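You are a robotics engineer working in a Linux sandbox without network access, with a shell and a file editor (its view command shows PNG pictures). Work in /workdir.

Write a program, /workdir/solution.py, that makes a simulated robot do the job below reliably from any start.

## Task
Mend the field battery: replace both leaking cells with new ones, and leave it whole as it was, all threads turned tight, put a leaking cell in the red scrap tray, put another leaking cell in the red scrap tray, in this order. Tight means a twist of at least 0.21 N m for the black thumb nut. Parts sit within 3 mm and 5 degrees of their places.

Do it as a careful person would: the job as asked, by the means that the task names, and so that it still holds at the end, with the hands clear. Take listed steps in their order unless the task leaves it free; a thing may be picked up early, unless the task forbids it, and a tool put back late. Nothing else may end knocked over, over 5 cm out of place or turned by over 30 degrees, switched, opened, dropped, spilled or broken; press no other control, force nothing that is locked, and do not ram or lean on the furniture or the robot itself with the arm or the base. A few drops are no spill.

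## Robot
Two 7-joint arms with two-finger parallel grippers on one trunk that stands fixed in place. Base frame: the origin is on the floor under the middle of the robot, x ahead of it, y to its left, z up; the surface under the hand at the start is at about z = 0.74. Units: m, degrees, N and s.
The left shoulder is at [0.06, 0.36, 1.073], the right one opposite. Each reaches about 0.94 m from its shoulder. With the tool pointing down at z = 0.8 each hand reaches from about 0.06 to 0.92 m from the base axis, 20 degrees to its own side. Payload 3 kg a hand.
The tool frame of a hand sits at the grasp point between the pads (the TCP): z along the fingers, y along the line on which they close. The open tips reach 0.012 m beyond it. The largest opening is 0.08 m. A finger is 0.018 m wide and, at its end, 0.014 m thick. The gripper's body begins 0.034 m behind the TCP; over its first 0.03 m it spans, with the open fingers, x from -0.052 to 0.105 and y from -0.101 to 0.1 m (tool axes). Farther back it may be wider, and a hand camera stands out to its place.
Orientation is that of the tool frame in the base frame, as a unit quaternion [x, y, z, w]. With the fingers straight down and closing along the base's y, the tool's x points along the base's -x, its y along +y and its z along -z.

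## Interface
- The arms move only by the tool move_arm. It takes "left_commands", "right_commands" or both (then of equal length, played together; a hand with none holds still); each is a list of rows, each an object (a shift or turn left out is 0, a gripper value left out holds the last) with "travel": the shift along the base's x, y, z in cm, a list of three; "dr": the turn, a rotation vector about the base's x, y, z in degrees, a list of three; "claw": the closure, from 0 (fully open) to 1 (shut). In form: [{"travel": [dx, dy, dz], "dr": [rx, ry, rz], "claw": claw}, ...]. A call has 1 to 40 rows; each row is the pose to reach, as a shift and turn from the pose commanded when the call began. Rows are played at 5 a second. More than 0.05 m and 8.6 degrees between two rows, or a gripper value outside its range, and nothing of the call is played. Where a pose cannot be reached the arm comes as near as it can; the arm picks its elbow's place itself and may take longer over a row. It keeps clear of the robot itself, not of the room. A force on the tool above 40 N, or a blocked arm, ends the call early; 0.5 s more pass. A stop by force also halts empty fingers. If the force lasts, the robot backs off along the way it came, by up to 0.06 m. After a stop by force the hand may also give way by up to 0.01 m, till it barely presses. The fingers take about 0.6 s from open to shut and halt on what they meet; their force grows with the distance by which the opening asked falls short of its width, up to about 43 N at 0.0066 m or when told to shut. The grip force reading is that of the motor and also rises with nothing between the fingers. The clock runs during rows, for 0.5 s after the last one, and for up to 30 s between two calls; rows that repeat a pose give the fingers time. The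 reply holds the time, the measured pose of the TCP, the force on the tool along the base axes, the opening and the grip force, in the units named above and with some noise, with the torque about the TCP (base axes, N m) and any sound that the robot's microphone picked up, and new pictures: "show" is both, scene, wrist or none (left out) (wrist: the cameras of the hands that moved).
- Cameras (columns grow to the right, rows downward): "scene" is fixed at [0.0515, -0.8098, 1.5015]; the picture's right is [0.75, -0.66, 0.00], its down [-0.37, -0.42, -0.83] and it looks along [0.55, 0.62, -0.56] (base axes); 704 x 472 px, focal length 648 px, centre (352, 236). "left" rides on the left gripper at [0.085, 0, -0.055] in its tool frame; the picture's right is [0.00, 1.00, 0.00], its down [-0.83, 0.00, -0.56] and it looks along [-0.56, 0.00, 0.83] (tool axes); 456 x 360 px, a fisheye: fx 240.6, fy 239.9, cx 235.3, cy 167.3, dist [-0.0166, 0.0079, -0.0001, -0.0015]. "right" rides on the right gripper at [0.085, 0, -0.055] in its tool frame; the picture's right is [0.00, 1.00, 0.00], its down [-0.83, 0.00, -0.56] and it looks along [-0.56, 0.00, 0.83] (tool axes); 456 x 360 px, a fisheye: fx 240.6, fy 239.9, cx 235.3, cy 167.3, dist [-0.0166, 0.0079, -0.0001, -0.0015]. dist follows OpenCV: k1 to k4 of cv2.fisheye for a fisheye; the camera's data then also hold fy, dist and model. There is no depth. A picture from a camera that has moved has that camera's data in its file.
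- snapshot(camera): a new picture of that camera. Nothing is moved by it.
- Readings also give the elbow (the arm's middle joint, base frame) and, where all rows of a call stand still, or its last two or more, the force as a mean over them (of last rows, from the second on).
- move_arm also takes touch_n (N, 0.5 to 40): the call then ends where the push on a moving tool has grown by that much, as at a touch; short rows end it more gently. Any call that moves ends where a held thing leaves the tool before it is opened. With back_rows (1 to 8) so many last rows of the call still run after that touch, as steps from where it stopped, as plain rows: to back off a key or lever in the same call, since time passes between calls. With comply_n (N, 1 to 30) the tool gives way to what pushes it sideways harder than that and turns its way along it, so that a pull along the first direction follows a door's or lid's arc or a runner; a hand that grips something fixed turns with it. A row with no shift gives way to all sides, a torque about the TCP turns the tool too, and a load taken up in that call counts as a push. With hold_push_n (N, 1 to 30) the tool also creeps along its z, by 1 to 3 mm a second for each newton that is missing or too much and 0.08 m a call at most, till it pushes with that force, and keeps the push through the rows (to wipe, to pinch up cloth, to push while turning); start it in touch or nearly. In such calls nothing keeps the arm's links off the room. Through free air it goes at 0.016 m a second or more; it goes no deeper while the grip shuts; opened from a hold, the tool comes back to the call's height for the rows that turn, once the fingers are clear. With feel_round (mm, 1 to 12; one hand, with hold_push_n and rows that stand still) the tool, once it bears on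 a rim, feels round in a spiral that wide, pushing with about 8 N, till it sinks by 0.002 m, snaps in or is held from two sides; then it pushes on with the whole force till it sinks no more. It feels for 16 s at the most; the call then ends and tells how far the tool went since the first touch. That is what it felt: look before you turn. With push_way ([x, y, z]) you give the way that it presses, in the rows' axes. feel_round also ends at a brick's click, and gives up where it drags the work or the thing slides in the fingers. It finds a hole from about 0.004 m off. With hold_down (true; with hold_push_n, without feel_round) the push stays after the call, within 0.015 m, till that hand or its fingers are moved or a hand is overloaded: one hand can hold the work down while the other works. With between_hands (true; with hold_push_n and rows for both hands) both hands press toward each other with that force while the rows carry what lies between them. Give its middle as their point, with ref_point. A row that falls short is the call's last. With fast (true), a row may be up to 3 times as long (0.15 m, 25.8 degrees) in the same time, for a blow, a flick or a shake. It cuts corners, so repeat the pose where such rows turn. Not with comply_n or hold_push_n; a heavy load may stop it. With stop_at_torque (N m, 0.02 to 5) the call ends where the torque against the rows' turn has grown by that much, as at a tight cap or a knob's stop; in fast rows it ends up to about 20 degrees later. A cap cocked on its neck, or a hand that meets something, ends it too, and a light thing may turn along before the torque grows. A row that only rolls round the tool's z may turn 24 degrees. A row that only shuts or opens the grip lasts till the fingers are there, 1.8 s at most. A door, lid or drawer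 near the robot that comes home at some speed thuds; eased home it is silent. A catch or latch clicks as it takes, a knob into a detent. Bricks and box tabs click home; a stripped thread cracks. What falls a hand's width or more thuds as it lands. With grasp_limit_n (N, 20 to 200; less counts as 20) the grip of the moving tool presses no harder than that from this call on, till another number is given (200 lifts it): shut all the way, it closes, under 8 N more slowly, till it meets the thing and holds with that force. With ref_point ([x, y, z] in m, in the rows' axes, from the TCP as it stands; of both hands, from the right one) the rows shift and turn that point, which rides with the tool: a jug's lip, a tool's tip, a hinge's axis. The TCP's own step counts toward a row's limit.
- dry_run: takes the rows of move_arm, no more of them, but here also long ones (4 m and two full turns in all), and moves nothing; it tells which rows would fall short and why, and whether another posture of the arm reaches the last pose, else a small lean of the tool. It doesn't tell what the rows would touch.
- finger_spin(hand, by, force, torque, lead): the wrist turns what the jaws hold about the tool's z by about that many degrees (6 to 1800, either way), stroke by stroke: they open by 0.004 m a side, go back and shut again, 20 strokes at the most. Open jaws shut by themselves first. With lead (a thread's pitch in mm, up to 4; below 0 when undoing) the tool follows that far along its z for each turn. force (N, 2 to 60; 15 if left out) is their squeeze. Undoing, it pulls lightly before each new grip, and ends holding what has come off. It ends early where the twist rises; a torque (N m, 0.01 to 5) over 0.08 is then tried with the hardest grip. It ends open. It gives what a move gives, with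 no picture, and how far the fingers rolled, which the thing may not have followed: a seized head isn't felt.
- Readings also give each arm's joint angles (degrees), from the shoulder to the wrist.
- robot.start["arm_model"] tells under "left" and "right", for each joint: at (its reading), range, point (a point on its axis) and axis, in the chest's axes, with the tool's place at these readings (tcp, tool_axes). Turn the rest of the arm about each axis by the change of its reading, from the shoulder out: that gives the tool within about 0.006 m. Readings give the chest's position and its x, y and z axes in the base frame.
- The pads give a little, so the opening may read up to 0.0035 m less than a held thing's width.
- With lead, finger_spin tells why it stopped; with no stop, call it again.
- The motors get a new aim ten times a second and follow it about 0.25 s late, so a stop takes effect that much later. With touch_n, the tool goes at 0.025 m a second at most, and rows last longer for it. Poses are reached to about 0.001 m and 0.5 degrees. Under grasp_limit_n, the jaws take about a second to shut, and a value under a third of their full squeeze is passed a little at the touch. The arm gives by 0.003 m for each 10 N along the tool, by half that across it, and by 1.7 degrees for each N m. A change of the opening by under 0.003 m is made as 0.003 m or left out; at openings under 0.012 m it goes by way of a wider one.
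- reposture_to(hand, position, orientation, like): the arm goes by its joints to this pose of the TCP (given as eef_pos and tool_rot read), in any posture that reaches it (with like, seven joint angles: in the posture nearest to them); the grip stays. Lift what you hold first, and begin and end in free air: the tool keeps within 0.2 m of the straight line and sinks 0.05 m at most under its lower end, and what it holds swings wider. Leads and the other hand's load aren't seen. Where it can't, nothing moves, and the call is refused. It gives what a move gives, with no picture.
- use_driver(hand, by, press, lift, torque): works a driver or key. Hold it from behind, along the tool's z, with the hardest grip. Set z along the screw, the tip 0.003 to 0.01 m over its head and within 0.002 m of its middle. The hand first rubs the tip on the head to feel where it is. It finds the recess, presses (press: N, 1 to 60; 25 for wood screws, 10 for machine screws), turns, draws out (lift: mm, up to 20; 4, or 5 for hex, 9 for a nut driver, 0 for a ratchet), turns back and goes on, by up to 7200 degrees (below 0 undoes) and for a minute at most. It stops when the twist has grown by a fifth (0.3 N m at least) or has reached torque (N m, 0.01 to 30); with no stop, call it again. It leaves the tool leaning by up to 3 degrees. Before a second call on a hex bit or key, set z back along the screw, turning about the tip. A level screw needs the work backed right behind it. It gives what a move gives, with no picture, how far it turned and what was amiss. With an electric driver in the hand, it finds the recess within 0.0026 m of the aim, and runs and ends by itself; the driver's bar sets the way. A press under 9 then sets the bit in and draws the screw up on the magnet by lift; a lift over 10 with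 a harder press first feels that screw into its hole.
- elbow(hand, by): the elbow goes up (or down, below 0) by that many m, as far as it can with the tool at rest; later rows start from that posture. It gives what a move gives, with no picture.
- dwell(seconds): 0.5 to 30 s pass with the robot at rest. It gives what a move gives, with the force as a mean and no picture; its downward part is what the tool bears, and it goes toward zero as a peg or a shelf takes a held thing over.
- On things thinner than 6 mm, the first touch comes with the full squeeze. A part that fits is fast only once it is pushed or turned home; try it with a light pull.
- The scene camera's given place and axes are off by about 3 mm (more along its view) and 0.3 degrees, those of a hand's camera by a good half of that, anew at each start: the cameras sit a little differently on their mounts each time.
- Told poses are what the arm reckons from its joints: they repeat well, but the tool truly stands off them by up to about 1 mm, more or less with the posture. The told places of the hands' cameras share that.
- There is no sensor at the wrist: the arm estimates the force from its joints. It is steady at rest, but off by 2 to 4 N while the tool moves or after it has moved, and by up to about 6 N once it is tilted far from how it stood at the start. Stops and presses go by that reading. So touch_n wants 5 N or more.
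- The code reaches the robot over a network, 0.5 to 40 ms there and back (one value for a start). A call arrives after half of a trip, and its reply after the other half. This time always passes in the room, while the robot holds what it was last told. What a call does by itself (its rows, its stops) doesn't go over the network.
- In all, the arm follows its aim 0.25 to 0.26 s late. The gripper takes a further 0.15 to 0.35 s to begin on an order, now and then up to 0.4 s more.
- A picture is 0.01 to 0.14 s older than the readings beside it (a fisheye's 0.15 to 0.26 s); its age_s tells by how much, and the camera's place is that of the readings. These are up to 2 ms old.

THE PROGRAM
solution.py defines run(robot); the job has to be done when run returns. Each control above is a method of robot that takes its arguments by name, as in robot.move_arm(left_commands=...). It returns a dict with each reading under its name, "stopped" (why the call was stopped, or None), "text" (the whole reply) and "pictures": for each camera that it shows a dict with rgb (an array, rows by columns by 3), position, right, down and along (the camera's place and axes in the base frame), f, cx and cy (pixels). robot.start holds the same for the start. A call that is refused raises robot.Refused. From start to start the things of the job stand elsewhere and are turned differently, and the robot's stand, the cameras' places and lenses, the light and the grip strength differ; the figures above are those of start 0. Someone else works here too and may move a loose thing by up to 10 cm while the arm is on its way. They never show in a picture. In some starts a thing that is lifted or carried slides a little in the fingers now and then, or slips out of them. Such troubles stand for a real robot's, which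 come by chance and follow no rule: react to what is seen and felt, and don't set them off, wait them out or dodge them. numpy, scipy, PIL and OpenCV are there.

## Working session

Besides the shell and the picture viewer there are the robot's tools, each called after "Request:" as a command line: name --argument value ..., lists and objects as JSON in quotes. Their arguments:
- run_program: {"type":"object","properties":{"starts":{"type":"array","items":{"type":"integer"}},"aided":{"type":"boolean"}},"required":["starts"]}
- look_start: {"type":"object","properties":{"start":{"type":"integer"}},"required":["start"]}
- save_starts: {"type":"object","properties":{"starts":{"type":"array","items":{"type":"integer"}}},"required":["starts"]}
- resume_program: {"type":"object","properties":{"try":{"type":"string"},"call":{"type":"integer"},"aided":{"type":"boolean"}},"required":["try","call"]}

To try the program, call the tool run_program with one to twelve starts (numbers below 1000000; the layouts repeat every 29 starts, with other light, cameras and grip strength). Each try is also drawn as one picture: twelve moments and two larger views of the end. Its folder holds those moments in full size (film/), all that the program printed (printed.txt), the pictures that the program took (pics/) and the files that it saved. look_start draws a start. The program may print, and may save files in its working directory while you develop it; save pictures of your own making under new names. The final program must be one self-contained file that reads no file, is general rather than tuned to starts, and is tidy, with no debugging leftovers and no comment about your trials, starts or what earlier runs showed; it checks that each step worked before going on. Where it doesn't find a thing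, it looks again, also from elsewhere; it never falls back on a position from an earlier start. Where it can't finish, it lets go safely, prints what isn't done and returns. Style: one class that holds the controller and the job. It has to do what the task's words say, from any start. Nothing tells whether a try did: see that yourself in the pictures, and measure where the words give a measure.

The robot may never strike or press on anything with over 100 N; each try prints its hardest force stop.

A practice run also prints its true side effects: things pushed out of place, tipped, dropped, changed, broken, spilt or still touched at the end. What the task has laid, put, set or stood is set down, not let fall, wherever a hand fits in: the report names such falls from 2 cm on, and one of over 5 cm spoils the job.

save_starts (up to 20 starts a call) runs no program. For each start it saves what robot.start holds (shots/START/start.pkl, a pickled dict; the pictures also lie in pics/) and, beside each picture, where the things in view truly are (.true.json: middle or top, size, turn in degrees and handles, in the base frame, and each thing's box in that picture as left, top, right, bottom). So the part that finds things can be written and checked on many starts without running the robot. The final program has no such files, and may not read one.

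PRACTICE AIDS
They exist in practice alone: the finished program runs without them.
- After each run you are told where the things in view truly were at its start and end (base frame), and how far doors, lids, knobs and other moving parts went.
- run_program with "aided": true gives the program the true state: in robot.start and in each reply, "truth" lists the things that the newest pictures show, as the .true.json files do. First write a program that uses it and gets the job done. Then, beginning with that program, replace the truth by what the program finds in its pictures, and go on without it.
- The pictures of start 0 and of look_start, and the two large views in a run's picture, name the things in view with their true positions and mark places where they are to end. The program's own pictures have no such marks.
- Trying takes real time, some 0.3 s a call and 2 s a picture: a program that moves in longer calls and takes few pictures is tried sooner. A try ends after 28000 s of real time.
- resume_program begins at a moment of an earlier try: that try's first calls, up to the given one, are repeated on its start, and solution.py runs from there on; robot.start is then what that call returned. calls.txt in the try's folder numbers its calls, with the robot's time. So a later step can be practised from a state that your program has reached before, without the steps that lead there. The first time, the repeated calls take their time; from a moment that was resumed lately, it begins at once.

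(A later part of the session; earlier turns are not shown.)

View /workdir/v/a.png

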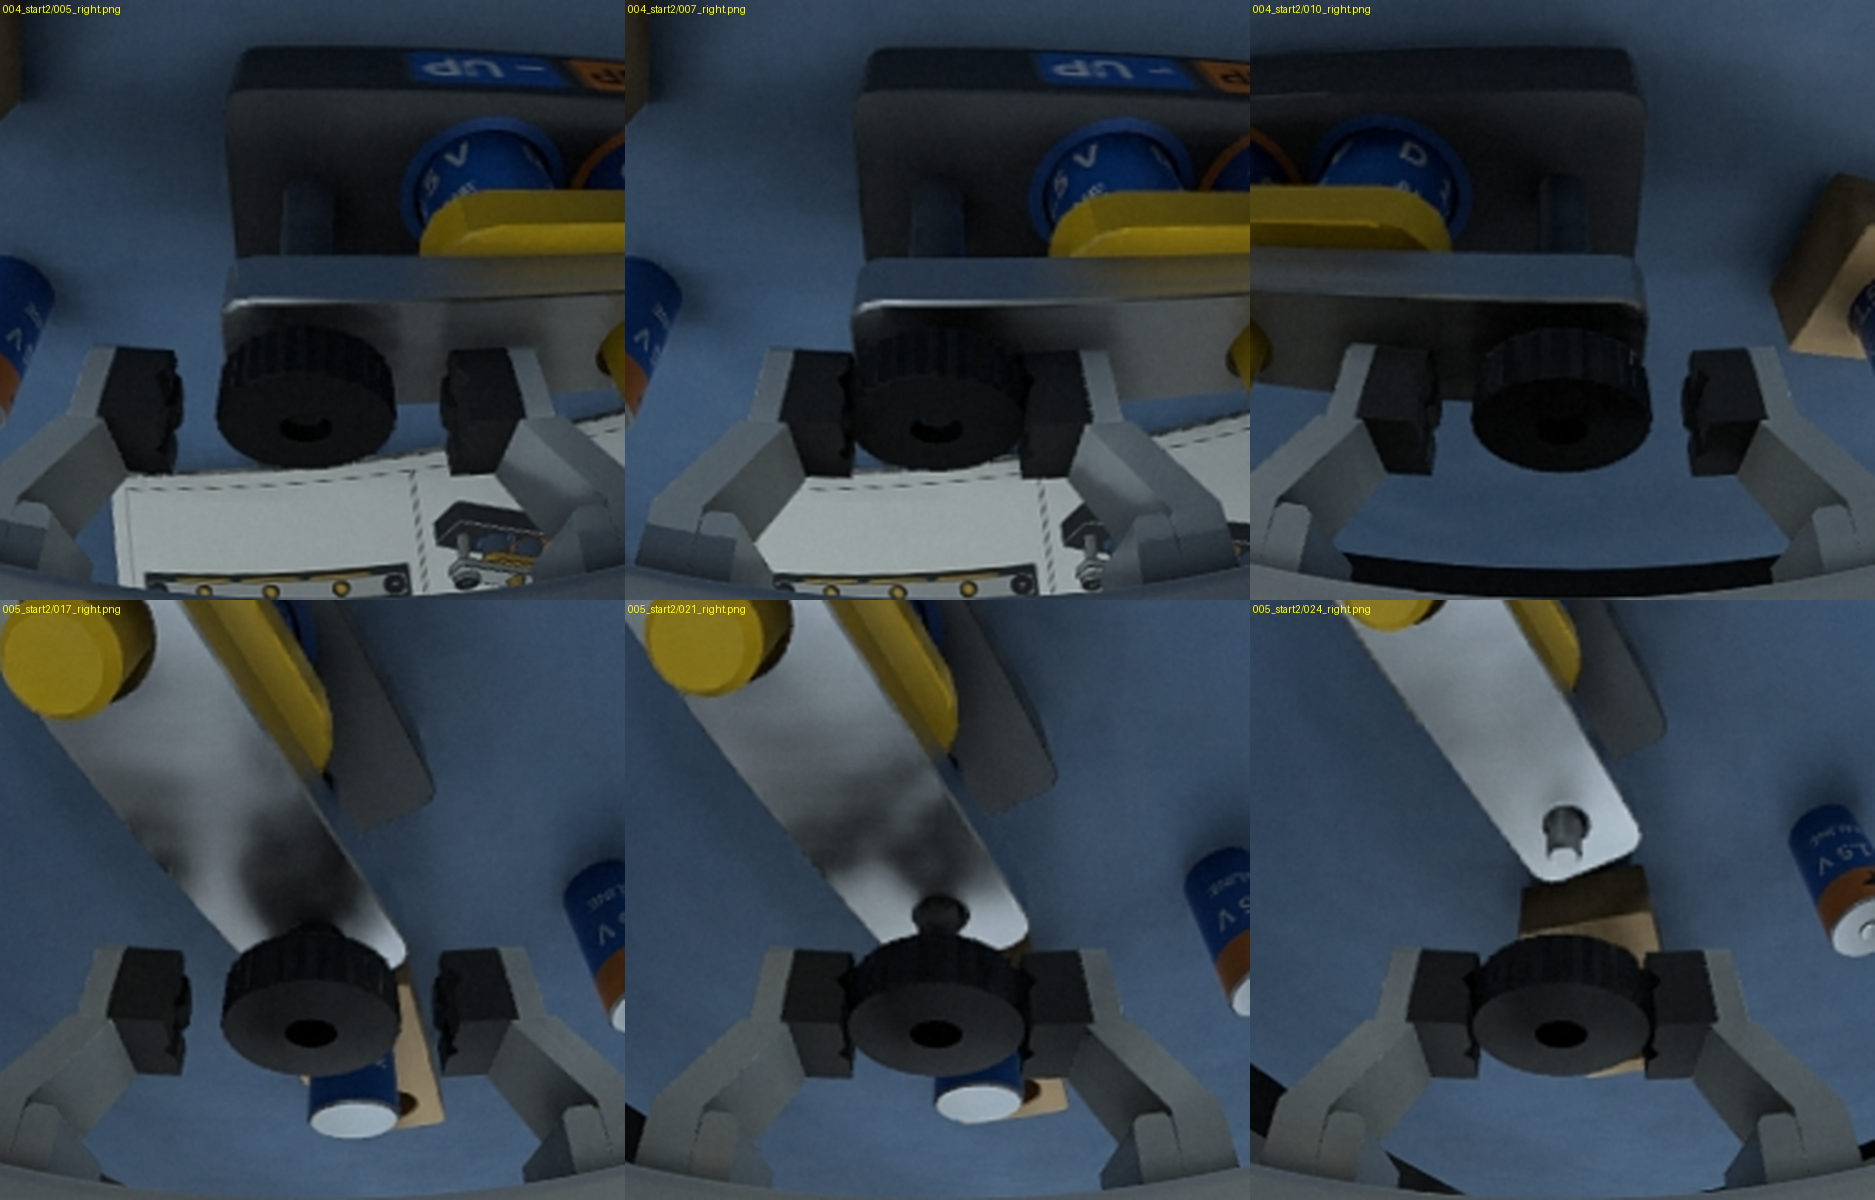

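```bash
cd /workdir; cat runs/005_start2/calls.txt | tail -3; cat > base.py <<'E'
import numpy as np, time, pickle
from scipy.spatial.transform import Rotation as Rot
DOWN=Rot.from_quat([0,1,0,0])
def down(yaw,pitch=0): return Rot.from_euler('z',yaw,degrees=True)*Rot.from_euler('y',pitch,degrees=True)*DOWN
class B:
    def __init__(s,robot):
        s.r=robot; s.last=robot.start; s.n=0; s.log=[]; s.cmd={}
        for h in('left','right'): s.sync(h)
    def sync(s,h): s.cmd[h]=(s.pos(h),s.rot(h))
    def pos(s,h): return np.array(s.last[h+'_eef_pos'])
    def rot(s,h): return Rot.from_quat(s.last[h+'_tool_rot'])
    def yaw(s,h):
        y=(s.cmd[h][1]*DOWN.inv()).as_euler('zyx',degrees=True)[0]
        g=30-s.last[h+'_joint angles'][6]
        return y+360*round((g-y)/360)
    def rep(s,h,tag=''):
        l=s.last
        extra=[x for x in l['text'].split('\n') if not x.startswith(('t:','left_','right_','chest','left joints','right joints','stopped'))]
        print(tag,h[0],l['t'],l[h+'_eef_pos'],np.round((s.rot(h)*DOWN.inv()).as_euler('zyx',degrees=True),1).tolist(),'F',l[h+'_wrist_force'],'T',l[h+'_ft_torque'],'w',l[h+'_grip_width'],l[h+'_grip_force'],'j7',l[h+'_joint angles'][6],l['stopped'] or '',extra or '')
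    def go(s,h,p=None,yaw=None,claw=None,step=0.04,hold=1,tag='',sync=False,rs=8,quiet=False,**kw):
        p0,R0=s.cmd[h]
        d=np.zeros(3) if p is None else np.array(p)-p0
        y0=s.yaw(h); dy=0 if yaw is None else yaw-y0
        if np.linalg.norm(d)<1e-9 and rs==8: rs=23
        n=max(1,int(np.ceil(max(np.linalg.norm(d)/step,abs(dy)/rs))))
        rows=[]
        for i in list(range(1,n+1))+[n]*hold:
            R=down(y0+dy*i/n) if yaw is not None else R0
            r={'travel':list(d*100*i/n),'dr':list((R*R0.inv()).as_rotvec(degrees=True))}
            if claw is not None: r['claw']=claw
            rows.append(r)
        s.last=s.r.move_arm(**{h+'_commands':rows},**kw)
        if not quiet or s.last['stopped']: s.rep(h,tag)
        s.cmd[h]=(p0+d,R)
        if s.last['stopped'] or sync: s.sync(h)
        return s.last
    def spin(s,h,**kw):
        s.last=s.r.finger_spin(hand=h,**kw); s.rep(h,'spin'); s.sync(h); return s.last
    def dwell(s,h,t=0.5):
        s.last=s.r.dwell(seconds=t); s.rep(h,'dwell')
    def snap(s,c,tag=''):
        r=s.r.snapshot(camera=c)
        s.log.append((tag,c,{k:v for k,v in r.items()},s.last))
        return r
    def tr(s,name,c='scene'):
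        r=s.snap(c)
        for t in r['truth']:
            if any(n in t['name'] for n in name.split(',')): print('   ',t['name'],t['centre'],t['yaw'],t['tilt'])
    def save(s): pickle.dump(s.log,open('log.pkl','wb'))
E
cat > exp1.py <<'E'
def run(robot):
    b=B(robot)
    try: body(b)
    finally: b.save()
def body(b):
    c=np.array([0.635,0.0,0.82])
    h='right'
    print(b.yaw(h))
    b.go(h,yaw=0)
    b.go(h,[0.47,-0.16,0.88],0); b.go(h,[0.47,-0.16,0.765],0)
    b.go(h,[0.47,-0.16,0.745],0,touch_n=6,step=0.003)
    b.go(h,claw=0.4,hold=0); b.go(h,[0.47,-0.16,0.80],0); b.snap(h); b.go(h,[0.5,-0.25,0.95],0)
    h='left'
    b.go(h,[0.635,0.16,0.88],-70,claw=0.5); b.snap(h)
    z=0.840
    b.go(h,[0.635,0.16,z],-70,step=0.02)
    for i in range(8):
        b.go(h,claw=1,hold=0,quiet=True)
        z+=0.00125*300/360
        try: b.go(h,[0.635,0.16,z],230,rs=23.5,hold=0,tag='turn')
        except b.r.Refused as e:
            print('refused',e); b.go(h,yaw=230,hold=0,tag='turn')
        b.go(h,claw=0.5,hold=0,quiet=True)
        b.go(h,yaw=-70,hold=0,quiet=True)
        b.go(h,[0.635,0.16,z],-70,hold=0,quiet=True)
        if i in(0,5,6,7): b.tr('nut',h)
    b.spin(h,by=-360,force=20,lead=-1.25); b.tr('nut',h)
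    b.go(h,b.pos(h)+[0,0,0.03],step=0.01); b.tr('nut,bar',h)
E
cat base.py exp1.py > solution.py
```

```text
18 192.0 s snapshot
19 192.0 s snapshot
20 192.1 s snapshot
```

Request:
resume_program --try "runs/005_start2" --call 17 --aided true

```text
start 2: the program ran to its end; ended at 296 s after 59 calls; force stops 0; side effects: none; picture: runs/006_start2/film.png
truly, at the start (base frame, m): blue dry cell middle [0.635, 0.115, 0.778], turned -90.0 degrees; blue dry cell middle [0.635, 0.069, 0.778], turned -90.0 degrees; blue dry cell middle [0.701, -0.275, 0.77], turned -118.0 degrees; blue dry cell middle [0.589, -0.272, 0.776], turned -103.0 degrees; blue dry cell middle [0.635, -0.069, 0.778], turned -90.0 degrees; blue dry cell middle [0.635, -0.115, 0.778], turned -90.0 degrees; yellow cell link middle [0.635, 0.092, 0.819], turned -90.0 degrees; yellow cell link middle [0.635, 0.0, 0.819], turned -90.0 degrees; yellow cell link middle [0.635, -0.092, 0.819], turned -90.0 degrees; clamp bar middle [0.635, 0.0, 0.82], turned -90.0 degrees; black thumb nut middle [0.635, 0.16, 0.833], turned -90.0 degrees; black thumb nut middle [0.635, -0.16, 0.833], turned -90.0 degrees; leaking cell middle [0.635, 0.023, 0.778], turned -90.0 degrees; leaking cell middle [0.635, -0.023, 0.778], turned -90.0 degrees; cells scrap top [0.662, 0.292, 0.744], turned -126.0 degrees; red scrap tray middle [0.662, 0.292, 0.76], turned -126.0 degrees
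truly, at the end (base frame, m): blue dry cell middle [0.635, 0.117, 0.778], turned -90.0 degrees; blue dry cell middle [0.635, 0.071, 0.778], turned -90.0 degrees; blue dry cell middle [0.701, -0.275, 0.77], turned -118.0 degrees; blue dry cell middle [0.589, -0.272, 0.776], turned -103.0 degrees; blue dry cell middle [0.634, -0.067, 0.778], turned -90.0 degrees; blue dry cell middle [0.634, -0.113, 0.778], turned -90.0 degrees; yellow cell link middle [0.635, 0.094, 0.819], turned -90.0 degrees; yellow cell link middle [0.635, 0.002, 0.819], turned -90.0 degrees; yellow cell link middle [0.634, -0.09, 0.819], turned -90.0 degrees; clamp bar middle [0.635, 0.003, 0.82], turned -90.0 degrees; black thumb nut middle [0.636, 0.162, 0.835], turned 122.0 degrees; black thumb nut middle [0.471, -0.159, 0.748], turned 95.0 degrees; leaking cell middle [0.635, 0.025, 0.778], turned -90.0 degrees; leaking cell middle [0.634, -0.021, 0.778], turned -90.0 degrees; cells scrap top [0.662, 0.292, 0.744], turned -126.0 degrees; red scrap tray middle [0.662, 0.292, 0.76], turned -126.0 degrees
0 m and 23.0 degrees)']
turn l 222.6 [0.6358, 0.1623, 0.8406] [141.8, -0.1, -0.1] F [0.3, -0.2, 0.1] T [0.06, -0.17, -0.01] w 0.0293 35.1 j7 118.5  ['left hand out of reach, approached as far as the arm can: row 1 (row 1: joint 7 at its end (1 is at the shoulder); short by 0.0 m and 23.0 degrees)']
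turn l 227.1 [0.6358, 0.1623, 0.8406] [141.8, -0.1, -0.1] F [0.4, -0.3, 0.1] T [0.06, -0.19, -0.02] w 0.0293 34.7 j7 118.5  ['left hand out of reach, approached as far as the arm can: row 1 (row 1: joint 7 at its end (1 is at the shoulder); short by 0.0 m and 23.0 degrees)']
turn l 231.8 [0.6358, 0.1623, 0.8406] [141.8, -0.1, -0.1] F [0.3, -0.4, 0.2] T [0.06, -0.2, -0.01] w 0.0293 34.8 j7 118.5  ['left hand out of reach, approached as far as the arm can: row 1 (row 1: joint 7 at its end (1 is at the shoulder); short by 0.0 m and 23.0 degrees)']
turn l 236.1 [0.6358, 0.1623, 0.8406] [141.8, -0.1, -0.1] F [0.3, -0.2, 0.2] T [0.07, -0.17, 0.0] w 0.0293 34.8 j7 118.5  ['left hand out of reach, approached as far as the arm can: row 1 (row 1: joint 7 at its end (1 is at the shoulder); short by 0.0 m and 23.0 degrees)']
    black thumb nut [0.636, 0.162, 0.834] 122.0 0
    black thumb nut [0.471, -0.159, 0.748] 95.0 0
turn l 240.8 [0.6358, 0.1623, 0.8406] [141.8, -0.1, -0.1] F [0.5, -0.4, 0.2] T [0.07, -0.17, 0.0] w 0.0293 35.0 j7 118.5  ['left hand out of reach, approached as far as the arm can: row 1 (row 1: joint 7 at its end (1 is at the shoulder); short by 0.0 m and 23.0 degrees)']
    black thumb nut [0.636, 0.162, 0.834] 122.0 0
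    black thumb nut [0.471, -0.159, 0.748] 95.0 0
turn l 245.3 [0.6358, 0.1622, 0.8406] [141.8, -0.1, -0.1] F [0.4, -0.3, 0.2] T [0.05, -0.18, 0.01] w 0.0293 35.1 j7 118.5  ['left hand out of reach, approached as far as the arm can: row 1 (row 1: joint 7 at its end (1 is at the shoulder); short by 0.0 m and 23.0 degrees)']
    black thumb nut [0.636, 0.162, 0.834] 122.0 0
    black thumb nut [0.471, -0.159, 0.748] 95.0 0
spin l 294.2 [0.6349, 0.1626, 0.842] [-38.2, -0.1, 0.2] F [-0.7, -1.1, -1.2] T [0.0, -0.13, 0.03] w 0.0454 0.0 j7 -43.6  ['fingers rolled: -360.0', 'strokes: 4']
    black thumb nut [0.636, 0.162, 0.835] 122.0 0
    black thumb nut [0.471, -0.159, 0.748] 95.0 0
 l 295.7 [0.6346, 0.1628, 0.8718] [-38.2, -0.1, 0.2] F [-1.4, 0.3, -1.2] T [-0.08, -0.17, -0.05] w 0.0454 0.0 j7 -41.7  
    clamp bar [0.635, 0.003, 0.82] -90.0 0
    black thumb nut [0.636, 0.162, 0.835] 122.0 0
    black thumb nut [0.471, -0.159, 0.748] 95.0 0
```

```bash
cd /workdir; cut -c1-260 runs/006_start2/printed.txt | head -22; head -34 runs/006_start2/calls.txt | tail -18 | tr '\n' ';'
```

```text
241.18002322789812
 r 194.9 [0.6334, -0.1611, 0.8817] [0.5, 0.0, -0.0] F [1.1, -0.6, 0.7] T [0.13, 0.22, -0.03] w 0.0286 34.9 j7 22.0  
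 r 196.6 [0.4699, -0.1602, 0.8806] [0.0, 0.0, -0.0] F [-1.5, -1.0, 0.1] T [0.06, -0.06, 0.02] w 0.0286 33.7 j7 27.3  
 r 197.9 [0.4702, -0.1604, 0.7651] [0.1, 0.0, -0.0] F [-1.2, -0.3, -0.5] T [0.07, 0.1, 0.03] w 0.0286 34.4 j7 34.0  
 r 199.7 [0.4706, -0.16, 0.7538] [0.1, 0.0, -0.0] F [-0.3, 0.5, 0.8] T [0.05, 0.12, 0.05] w 0.0286 33.7 j7 34.5 stopped in row 6 (right hand): the force on the tool changed by as much as was asked; the commanded pose now lies on the row's line, as far along as
 r 200.6 [0.4705, -0.16, 0.7538] [0.1, 0.0, -0.0] F [-0.3, 0.5, 1.1] T [0.07, 0.13, 0.05] w 0.0477 0.0 j7 34.5  
 r 201.7 [0.4694, -0.1605, 0.7996] [0.1, 0.0, -0.0] F [1.8, 2.0, -2.3] T [-0.26, 0.27, -0.01] w 0.0477 0.1 j7 32.2  
 r 203.5 [0.4996, -0.2503, 0.9495] [0.0, 0.0, 0.1] F [-1.7, -0.1, 1.5] T [0.04, 0.0, 0.11] w 0.0477 0.1 j7 13.0  
 l 206.1 [0.6346, 0.16, 0.8793] [-70.0, -0.0, -0.2] F [-0.9, -0.4, -0.1] T [-0.04, -0.03, 0.07] w 0.04 0.1 j7 -49.2  
 l 207.4 [0.6347, 0.16, 0.8396] [-70.0, -0.2, -0.1] F [0.6, 0.6, -0.8] T [-0.16, -0.12, 0.05] w 0.04 0.0 j7 -48.7  
turn l 212.6 [0.6357, 0.1623, 0.8405] [141.8, -0.1, -0.1] F [0.2, 9.6, -1.9] T [-0.25, 0.04, -0.01] w 0.0293 34.7 j7 118.9  ['left hand out of reach, approached as far as the arm can: row 10 (row 10: joint 7 at its end (1 is at the shoulder); short by 0.0 m an
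    black thumb nut [0.636, 0.162, 0.834] 122.0 0
    black thumb nut [0.471, -0.159, 0.748] 95.0 0
turn l 218.2 [0.6358, 0.1623, 0.8406] [141.8, -0.1, -0.1] F [0.5, -0.2, 0.2] T [0.07, -0.17, -0.02] w 0.0293 35.0 j7 118.5  ['left hand out of reach, approached as far as the arm can: row 1 (row 1: joint 7 at its end (1 is at the shoulder); short by 0.0 m and 
turn l 222.6 [0.6358, 0.1623, 0.8406] [141.8, -0.1, -0.1] F [0.3, -0.2, 0.1] T [0.06, -0.17, -0.01] w 0.0293 35.1 j7 118.5  ['left hand out of reach, approached as far as the arm can: row 1 (row 1: joint 7 at its end (1 is at the shoulder); short by 0.0 m and 
turn l 227.1 [0.6358, 0.1623, 0.8406] [141.8, -0.1, -0.1] F [0.4, -0.3, 0.1] T [0.06, -0.19, -0.02] w 0.0293 34.7 j7 118.5  ['left hand out of reach, approached as far as the arm can: row 1 (row 1: joint 7 at its end (1 is at the shoulder); short by 0.0 m and 
turn l 231.8 [0.6358, 0.1623, 0.8406] [141.8, -0.1, -0.1] F [0.3, -0.4, 0.2] T [0.06, -0.2, -0.01] w 0.0293 34.8 j7 118.5  ['left hand out of reach, approached as far as the arm can: row 1 (row 1: joint 7 at its end (1 is at the shoulder); short by 0.0 m and 2
turn l 236.1 [0.6358, 0.1623, 0.8406] [141.8, -0.1, -0.1] F [0.3, -0.2, 0.2] T [0.07, -0.17, 0.0] w 0.0293 34.8 j7 118.5  ['left hand out of reach, approached as far as the arm can: row 1 (row 1: joint 7 at its end (1 is at the shoulder); short by 0.0 m and 23
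    black thumb nut [0.636, 0.162, 0.834] 122.0 0
    black thumb nut [0.471, -0.159, 0.748] 95.0 0
turn l 240.8 [0.6358, 0.1623, 0.8406] [141.8, -0.1, -0.1] F [0.5, -0.4, 0.2] T [0.07, -0.17, 0.0] w 0.0293 35.0 j7 118.5  ['left hand out of reach, approached as far as the arm can: row 1 (row 1: joint 7 at its end (1 is at the shoulder); short by 0.0 m and 23
    black thumb nut [0.636, 0.162, 0.834] 122.0 0
17 191.9 s move_arm;18 194.9 s move_arm;19 196.6 s move_arm;20 197.9 s move_arm;21 199.7 s move_arm;22 200.6 s move_arm;23 201.7 s move_arm;24 201.8 s snapshot;25 203.5 s move_arm;26 206.1 s move_arm;27 206.1 s snapshot;28 207.4 s move_arm;29 208.6 s move_arm;30 212.6 s move_arm;31 214.6 s move_arm;32 215.4 s move_arm;33 216.1 s move_arm;34 216.2 s snapshot;
```

```bash
cd /workdir; sed -i "s/        g=30-s.last\[h+'_joint angles'\]\[6\]/        g=30-s.last[h+'_joint angles'][6] if h=='right' else s.last[h+'_joint angles'][6]-10/" base.py
sed -i "s/'j7',l\[h+'_joint angles'\]\[6\],l\['stopped'\] or '',extra or ''/'j',[round(x) for x in l[h+'_joint angles']],(l['stopped'] or '')[:300],extra or ''/" base.py
cat > exp1.py <<'E'
def run(robot):
    b=B(robot)
    try: body(b)
    finally: b.save()
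def body(b):
    h='left'
    b.go(h,[0.635,0.16,0.88],-190,claw=0.5); b.snap(h)
    z=0.840
    b.go(h,[0.635,0.16,z],-190,step=0.02)
    for i in range(8):
        b.go(h,claw=1,hold=0,tag='shut')
        b.go(h,yaw=110,hold=0,tag='turn')
        b.go(h,claw=0.5,hold=0,quiet=True)
        b.go(h,yaw=-190,hold=0,tag='back')
        z+=0.00125*300/360
        b.go(h,[0.635,0.16,z],-190,hold=0,quiet=True)
        if i in(0,5,6,7): b.tr('nut',h)
    b.spin(h,by=-360,force=20,lead=-1.25); b.tr('nut',h)
    b.go(h,b.pos(h)+[0,0,0.03],step=0.01); b.tr('nut,bar',h)
E
cat base.py exp1.py > solution.py
```

```text
(no output)
```

Request:
resume_program --try "runs/006_start2" --call 25 --aided true

```text
start 2: the program ran to its end; ended at 301 s after 51 calls; force stops 0; side effects: cells nut0 is still touched; picture: runs/007_start2/film.png
truly, at the start (base frame, m): blue dry cell middle [0.635, 0.115, 0.778], turned -90.0 degrees; blue dry cell middle [0.635, 0.069, 0.778], turned -90.0 degrees; blue dry cell middle [0.701, -0.275, 0.77], turned -118.0 degrees; blue dry cell middle [0.589, -0.272, 0.776], turned -103.0 degrees; blue dry cell middle [0.635, -0.069, 0.778], turned -90.0 degrees; blue dry cell middle [0.635, -0.115, 0.778], turned -90.0 degrees; yellow cell link middle [0.635, 0.092, 0.819], turned -90.0 degrees; yellow cell link middle [0.635, 0.0, 0.819], turned -90.0 degrees; yellow cell link middle [0.635, -0.092, 0.819], turned -90.0 degrees; clamp bar middle [0.635, 0.0, 0.82], turned -90.0 degrees; black thumb nut middle [0.635, 0.16, 0.833], turned -90.0 degrees; black thumb nut middle [0.635, -0.16, 0.833], turned -90.0 degrees; leaking cell middle [0.635, 0.023, 0.778], turned -90.0 degrees; leaking cell middle [0.635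, -0.023, 0.778], turned -90.0 degrees; cells scrap top [0.662, 0.292, 0.744], turned -126.0 degrees; red scrap tray middle [0.662, 0.292, 0.76], turned -126.0 degrees
truly, at the end (base frame, m): blue dry cell middle [0.635, 0.115, 0.778], turned -90.0 degrees; blue dry cell middle [0.635, 0.069, 0.778], turned -90.0 degrees; blue dry cell middle [0.701, -0.275, 0.77], turned -118.0 degrees; blue dry cell middle [0.589, -0.272, 0.776], turned -103.0 degrees; blue dry cell middle [0.634, -0.069, 0.778], turned -90.0 degrees; blue dry cell middle [0.634, -0.115, 0.778], turned -90.0 degrees; yellow cell link middle [0.635, 0.092, 0.819], turned -90.0 degrees; yellow cell link middle [0.635, 0.0, 0.819], turned -90.0 degrees; yellow cell link middle [0.634, -0.092, 0.819], turned -90.0 degrees; clamp bar middle [0.634, 0.0, 0.82], turned -90.0 degrees; black thumb nut middle [0.634, 0.161, 0.876], turned 91.0 degrees; black thumb nut middle [0.471, -0.159, 0.748], turned 95.0 degrees; leaking cell middle [0.635, 0.023, 0.778], turned -90.0 degrees; leaking cell middle [0.634, -0.023, 0.778], turned -90.0 degrees; cells scrap top [0.662, 0.292, 0.744], turned -126.0 degrees; red scrap tray middle [0.662, 0.292, 0.76], turned -126.0 degrees
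254.5 [0.6348, 0.1607, 0.8447] [110.0, -0.1, -0.1] F [0.5, 1.7, 2.3] T [-0.12, 0.04, 0.06] w 0.0286 34.8 j [66, 43, -50, 112, 45, 47, 101]  
back l 258.8 [0.6346, 0.1606, 0.8437] [169.6, 0.0, -0.1] F [-0.7, 0.1, -0.4] T [-0.04, -0.1, 0.02] w 0.0398 0.0 j [16, 29, 3, 114, -2, 37, -170]  
shut l 260.7 [0.6353, 0.1601, 0.8449] [170.1, 0.0, -0.2] F [0.2, 0.2, 0.0] T [-0.12, 0.01, 0.07] w 0.0293 35.4 j [16, 29, 3, 114, -2, 37, -169]  
turn l 264.0 [0.635, 0.16, 0.846] [110.3, 0.3, 0.0] F [-0.9, 1.3, 2.9] T [-0.15, -0.18, -0.03] w 0.0293 34.9 j [66, 43, -50, 111, 45, 48, 101]  
back l 268.3 [0.6345, 0.16, 0.8448] [169.8, -0.0, 0.3] F [-1.3, 1.5, 0.1] T [-0.14, -0.22, 0.13] w 0.0402 0.0 j [16, 29, 3, 114, -3, 37, -169]  
    black thumb nut [0.635, 0.16, 0.84] -89.0 0
    black thumb nut [0.471, -0.159, 0.748] 95.0 0
shut l 270.6 [0.6349, 0.1603, 0.846] [169.9, 0.1, 0.0] F [-1.4, 0.8, -0.3] T [-0.1, -0.09, 0.02] w 0.029 35.2 j [16, 29, 3, 114, -2, 37, -169]  
turn l 274.0 [0.635, 0.1604, 0.8472] [110.2, 0.1, 0.1] F [-1.0, 0.5, 0.9] T [-0.03, 0.04, 0.01] w 0.029 34.8 j [66, 42, -50, 112, 44, 47, 102]  
back l 278.2 [0.6352, 0.16, 0.8457] [169.7, 0.1, 0.1] F [1.0, 0.3, 0.1] T [0.03, 0.08, 0.11] w 0.0399 0.1 j [16, 29, 3, 114, -2, 37, -170]  
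    black thumb nut [0.635, 0.16, 0.841] -149.0 0
    black thumb nut [0.471, -0.159, 0.748] 95.0 0
shut l 280.0 [0.635, 0.1604, 0.8467] [170.1, 0.2, 0.0] F [0.9, 0.5, -0.1] T [0.09, 0.05, 0.05] w 0.0286 34.6 j [16, 29, 3, 114, -2, 37, -169]  
turn l 283.3 [0.6347, 0.1599, 0.8474] [110.4, -0.2, 0.1] F [1.5, 1.9, 0.4] T [-0.16, 0.08, 0.06] w 0.0286 34.6 j [66, 42, -50, 112, 44, 47, 102]  
back l 287.8 [0.6351, 0.1602, 0.8469] [169.4, -0.0, 0.2] F [0.7, -0.2, 0.4] T [-0.02, 0.04, 0.15] w 0.0398 0.0 j [15, 29, 4, 114, -3, 37, -169]  
    black thumb nut [0.635, 0.16, 0.841] 151.0 0
    black thumb nut [0.471, -0.159, 0.748] 95.0 0
spin l 299.2 [0.6346, 0.16, 0.854] [110.0, -0.2, 0.0] F [-0.2, 1.1, -1.8] T [-0.16, -0.18, 0.1] w 0.0294 20.7 j [61, 38, -44, 113, 37, 45, 106] it has come off its thread and is still held ['fingers rolled: -300.0', 'strokes: 2']
    black thumb nut [0.635, 0.16, 0.847] 91.0 0
    black thumb nut [0.471, -0.159, 0.748] 95.0 0
 l 300.8 [0.6342, 0.1603, 0.8829] [110.0, -0.2, 0.0] F [0.5, 1.1, 0.0] T [-0.19, 0.0, -0.01] w 0.0293 34.3 j [63, 34, -46, 113, 34, 47, 107]  
    clamp bar [0.634, 0.0, 0.82] -90.0 0
    black thumb nut [0.634, 0.161, 0.876] 91.0 0
    black thumb nut [0.471, -0.159, 0.748] 95.0 0
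```

```bash
cd /workdir; cut -c1-220 runs/007_start2/printed.txt | head -30
```

```text
 l 209.1 [0.6348, 0.16, 0.8796] [170.0, 0.2, 0.0] F [0.1, 0.1, 0.9] T [0.03, -0.03, 0.07] w 0.04 0.1 j [16, 25, 3, 114, -2, 41, -170]  
 l 210.5 [0.6344, 0.1602, 0.8397] [170.1, 0.2, 0.0] F [0.5, 1.8, -0.2] T [-0.11, -0.1, 0.0] w 0.04 0.0 j [16, 30, 3, 114, -3, 36, -169]  
shut l 211.8 [0.6347, 0.1599, 0.8399] [170.1, 0.1, 0.1] F [0.6, 0.9, -0.4] T [-0.08, -0.07, 0.02] w 0.0288 34.9 j [16, 30, 3, 114, -3, 36, -169]  
turn l 215.2 [0.635, 0.1601, 0.841] [110.2, -0.1, -0.1] F [-1.4, 0.5, 3.5] T [-0.1, -0.12, 0.01] w 0.0288 34.8 j [66, 44, -50, 112, 46, 47, 101]  
back l 219.6 [0.6355, 0.1599, 0.8404] [169.6, 0.1, -0.1] F [0.0, -0.6, -0.9] T [0.07, -0.14, -0.06] w 0.0398 0.0 j [15, 30, 4, 114, -4, 36, -169]  
    black thumb nut [0.635, 0.16, 0.834] -150.0 0
    black thumb nut [0.471, -0.159, 0.748] 95.0 0
shut l 222.0 [0.6346, 0.16, 0.8413] [170.0, 0.0, -0.1] F [-0.8, -1.4, -0.9] T [-0.16, -0.13, 0.0] w 0.0286 35.6 j [15, 29, 4, 114, -3, 36, -169]  
turn l 225.4 [0.6347, 0.1601, 0.8423] [110.2, 0.2, -0.1] F [-1.6, 0.6, 1.7] T [-0.01, -0.19, 0.0] w 0.0286 35.2 j [66, 43, -50, 111, 46, 48, 101]  
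back l 229.9 [0.6349, 0.1599, 0.841] [169.9, -0.0, 0.2] F [-1.2, -1.0, 0.6] T [0.05, -0.21, -0.08] w 0.0398 0.1 j [15, 29, 4, 114, -4, 36, -168]  
shut l 231.6 [0.6348, 0.1602, 0.8417] [169.9, -0.0, 0.2] F [-0.7, -0.5, 0.5] T [0.07, -0.16, -0.03] w 0.0293 35.4 j [15, 29, 4, 114, -4, 36, -168]  
turn l 234.9 [0.6351, 0.1603, 0.8427] [110.1, -0.2, 0.0] F [-2.1, 0.7, 2.2] T [-0.01, 0.01, 0.11] w 0.0293 34.4 j [66, 43, -49, 112, 45, 47, 101]  
back l 239.4 [0.6353, 0.1606, 0.8418] [169.7, -0.0, 0.2] F [-0.9, 0.2, 0.0] T [0.03, -0.19, 0.01] w 0.0402 0.1 j [16, 29, 3, 114, -2, 36, -170]  
shut l 241.3 [0.6351, 0.1601, 0.8432] [169.9, -0.0, 0.2] F [-0.7, 0.1, -0.3] T [0.03, -0.11, -0.04] w 0.029 34.7 j [17, 29, 3, 114, -2, 37, -169]  
turn l 244.6 [0.6348, 0.1603, 0.8439] [110.2, -0.3, -0.0] F [-0.3, 1.1, 3.1] T [-0.11, -0.04, -0.02] w 0.029 35.1 j [66, 43, -50, 112, 46, 47, 101]  
back l 249.3 [0.6344, 0.1599, 0.8426] [169.6, 0.1, 0.2] F [0.4, 1.9, 1.0] T [-0.31, 0.21, -0.04] w 0.0399 0.0 j [15, 29, 4, 114, -4, 37, -169]  
shut l 251.2 [0.6346, 0.1603, 0.8437] [170.1, -0.0, 0.2] F [0.6, 1.3, 0.8] T [-0.16, 0.06, -0.04] w 0.0286 34.8 j [15, 29, 4, 114, -3, 37, -168]  
turn l 254.5 [0.6348, 0.1607, 0.8447] [110.0, -0.1, -0.1] F [0.5, 1.7, 2.3] T [-0.12, 0.04, 0.06] w 0.0286 34.8 j [66, 43, -50, 112, 45, 47, 101]  
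back l 258.8 [0.6346, 0.1606, 0.8437] [169.6, 0.0, -0.1] F [-0.7, 0.1, -0.4] T [-0.04, -0.1, 0.02] w 0.0398 0.0 j [16, 29, 3, 114, -2, 37, -170]  
shut l 260.7 [0.6353, 0.1601, 0.8449] [170.1, 0.0, -0.2] F [0.2, 0.2, 0.0] T [-0.12, 0.01, 0.07] w 0.0293 35.4 j [16, 29, 3, 114, -2, 37, -169]  
turn l 264.0 [0.635, 0.16, 0.846] [110.3, 0.3, 0.0] F [-0.9, 1.3, 2.9] T [-0.15, -0.18, -0.03] w 0.0293 34.9 j [66, 43, -50, 111, 45, 48, 101]  
back l 268.3 [0.6345, 0.16, 0.8448] [169.8, -0.0, 0.3] F [-1.3, 1.5, 0.1] T [-0.14, -0.22, 0.13] w 0.0402 0.0 j [16, 29, 3, 114, -3, 37, -169]  
    black thumb nut [0.635, 0.16, 0.84] -89.0 0
    black thumb nut [0.471, -0.159, 0.748] 95.0 0
shut l 270.6 [0.6349, 0.1603, 0.846] [169.9, 0.1, 0.0] F [-1.4, 0.8, -0.3] T [-0.1, -0.09, 0.02] w 0.029 35.2 j [16, 29, 3, 114, -2, 37, -169]  
turn l 274.0 [0.635, 0.1604, 0.8472] [110.2, 0.1, 0.1] F [-1.0, 0.5, 0.9] T [-0.03, 0.04, 0.01] w 0.029 34.8 j [66, 42, -50, 112, 44, 47, 102]  
back l 278.2 [0.6352, 0.16, 0.8457] [169.7, 0.1, 0.1] F [1.0, 0.3, 0.1] T [0.03, 0.08, 0.11] w 0.0399 0.1 j [16, 29, 3, 114, -2, 37, -170]  
    black thumb nut [0.635, 0.16, 0.841] -149.0 0
    black thumb nut [0.471, -0.159, 0.748] 95.0 0
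shut l 280.0 [0.635, 0.1604, 0.8467] [170.1, 0.2, 0.0] F [0.9, 0.5, -0.1] T [0.09, 0.05, 0.05] w 0.0286 34.6 j [16, 29, 3, 114, -2, 37, -169]  
```

```bash
cd /workdir; cat > vis.py <<'E'
import numpy as np, cv2, json, pickle
from PIL import Image
def load(png):
    d=json.load(open(png[:-4]+'.json')); d={k:(np.array(v) if isinstance(v,list) else v) for k,v in d.items()}
    d['rgb']=np.array(Image.open(png).convert('RGB')); return d
def project(p,X):
    X=np.asarray(X,float); R=np.array([p['right'],p['down'],p['along']])
    c=(X-p['position'])@R.T
    if p.get('model')=='fisheye':
        r=np.hypot(c[...,0],c[...,1])+1e-12; th=np.arctan2(r,c[...,2]); k=p['dist']; t2=th*th
        d=th*(1+t2*(k[0]+t2*(k[1]+t2*(k[2]+t2*k[3]))))/r
        return np.stack([p['cx']+p['f']*d*c[...,0],p['cy']+p['fy']*d*c[...,1]],-1)
    z=np.maximum(c[...,2],1e-6)
    return np.stack([p['cx']+p['f']*c[...,0]/z,p['cy']+p['f']*c[...,1]/z],-1)
def topdown(p,z,x0,x1,y0,y1,res):
    xs=np.arange(x1,x0,-res); ys=np.arange(y1,y0,-res)
    X,Y=np.meshgrid(xs,ys,indexing='ij')
    uv=project(p,np.stack([X,Y,np.full_like(X,z)],-1)).astype(np.float32)
    return cv2.remap(p['rgb'],uv[...,0],uv[...,1],cv2.INTER_LINEAR)
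E
python3 - <<'E'
import sys; sys.path.insert(0,'/workdir')
from vis import *
ims=[]
for s in (5,10,0,17):
  for c in('scene','right','left'):
    p=load(f'/workdir/shots/{s}/pics/000_{c}.png')
    im=topdown(p,0.74,0.1,1.2,-0.8,0.8,0.003)
    for x in np.arange(0.2,1.2,0.1): cv2.line(im,(0,int((1.2-x)/0.003)),(8,int((1.2-x)/0.003)),(255,255,0)); cv2.putText(im,'%.1f'%x,(10,int((1.2-x)/0.003)+4),0,0.35,(255,255,0))
    for y in np.arange(-0.6,0.7,0.2): cv2.putText(im,'%.1f'%y,(int((0.8-y)/0.003)-8,360),0,0.35,(255,255,0))
    ims.append(im)
W=np.vstack([np.hstack(ims[i*3:i*3+3]) for i in range(4)]); Image.fromarray(W).save('/workdir/v/a.png')
E
cat > exp1.py <<'E'
def run(robot):
    b=B(robot)
    try: body(b)
    finally: b.save()
def body(b):
    h='left'
    b.go(h,yaw=0)
    b.go(h,[0.50,0.24,0.88],0); b.go(h,[0.50,0.24,0.765],0)
    b.go(h,[0.50,0.24,0.745],0,touch_n=6,step=0.003)
    b.go(h,claw=0.4,hold=0); b.go(h,[0.50,0.24,0.80],0); b.snap(h); b.go(h,[0.45,0.38,1.0],0)
    h='right'; x=0.6345
    b.go(h,[x,0,0.95],0,claw=0.35); b.snap(h)
    b.go(h,[x,0,0.87],90); b.snap(h)
    b.go(h,[x,0,0.8285],90,step=0.02); b.snap(h); b.dwell(h)
    b.go(h,claw=1,hold=0); b.snap(h)
    b.go(h,[x,0,0.87],90,step=0.005,touch_n=20); b.dwell(h); b.tr('bar,link',h)
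    b.go(h,[0.53,0.05,0.87],90); b.go(h,[0.53,0.05,0.765],90);b.snap(h)
    b.go(h,[0.53,0.05,0.745],90,touch_n=6,step=0.003)
    b.go(h,claw=0.35,hold=0); b.go(h,[0.53,0.05,0.80],90); b.tr('bar',h); b.go(h,[0.53,0.05,0.88],90); b.snap(h)
    b.go(h,[0.56,0.05,0.9],0); b.snap(h)
    b.go(h,[x,0,0.87],90,claw=0.2); b.snap(h)
    b.go(h,[x,0,0.814],90,step=0.02); b.snap(h); b.dwell(h)
    b.go(h,claw=1,hold=0); b.snap(h)
    b.go(h,[x,0,0.86],90,step=0.005,touch_n=20); b.dwell(h); b.tr('link,leak',h)
    b.go(h,[0.44,0.0,0.86],90); b.go(h,[0.44,0.0,0.765],90);b.snap(h)
    b.go(h,[0.44,0.0,0.745],90,touch_n=6,step=0.003)
    b.go(h,claw=0.2,hold=0); b.go(h,[0.44,0.0,0.80],90); b.tr('link',h); b.go(h,[0.44,0.0,0.88],90); b.snap(h)
    b.go(h,[x+0.04,0,0.88],0); b.snap(h)
    b.go(h,[x,0.023,0.86],90,claw=0.3); b.snap(h)
    b.go(h,[x,0.023,0.80],90,step=0.005,touch_n=8); b.snap(h); b.dwell(h)
    b.go(h,claw=1,hold=0); b.snap(h)
    b.go(h,[x,0.023,0.84],90,step=0.005,touch_n=30); b.dwell(h); b.tr('leak',h)
E
cat base.py exp1.py > solution.py; tail -3 runs/007_start2/calls.txt
```

```text
74 299.2 s snapshot
75 300.8 s move_arm
76 300.8 s snapshot
```

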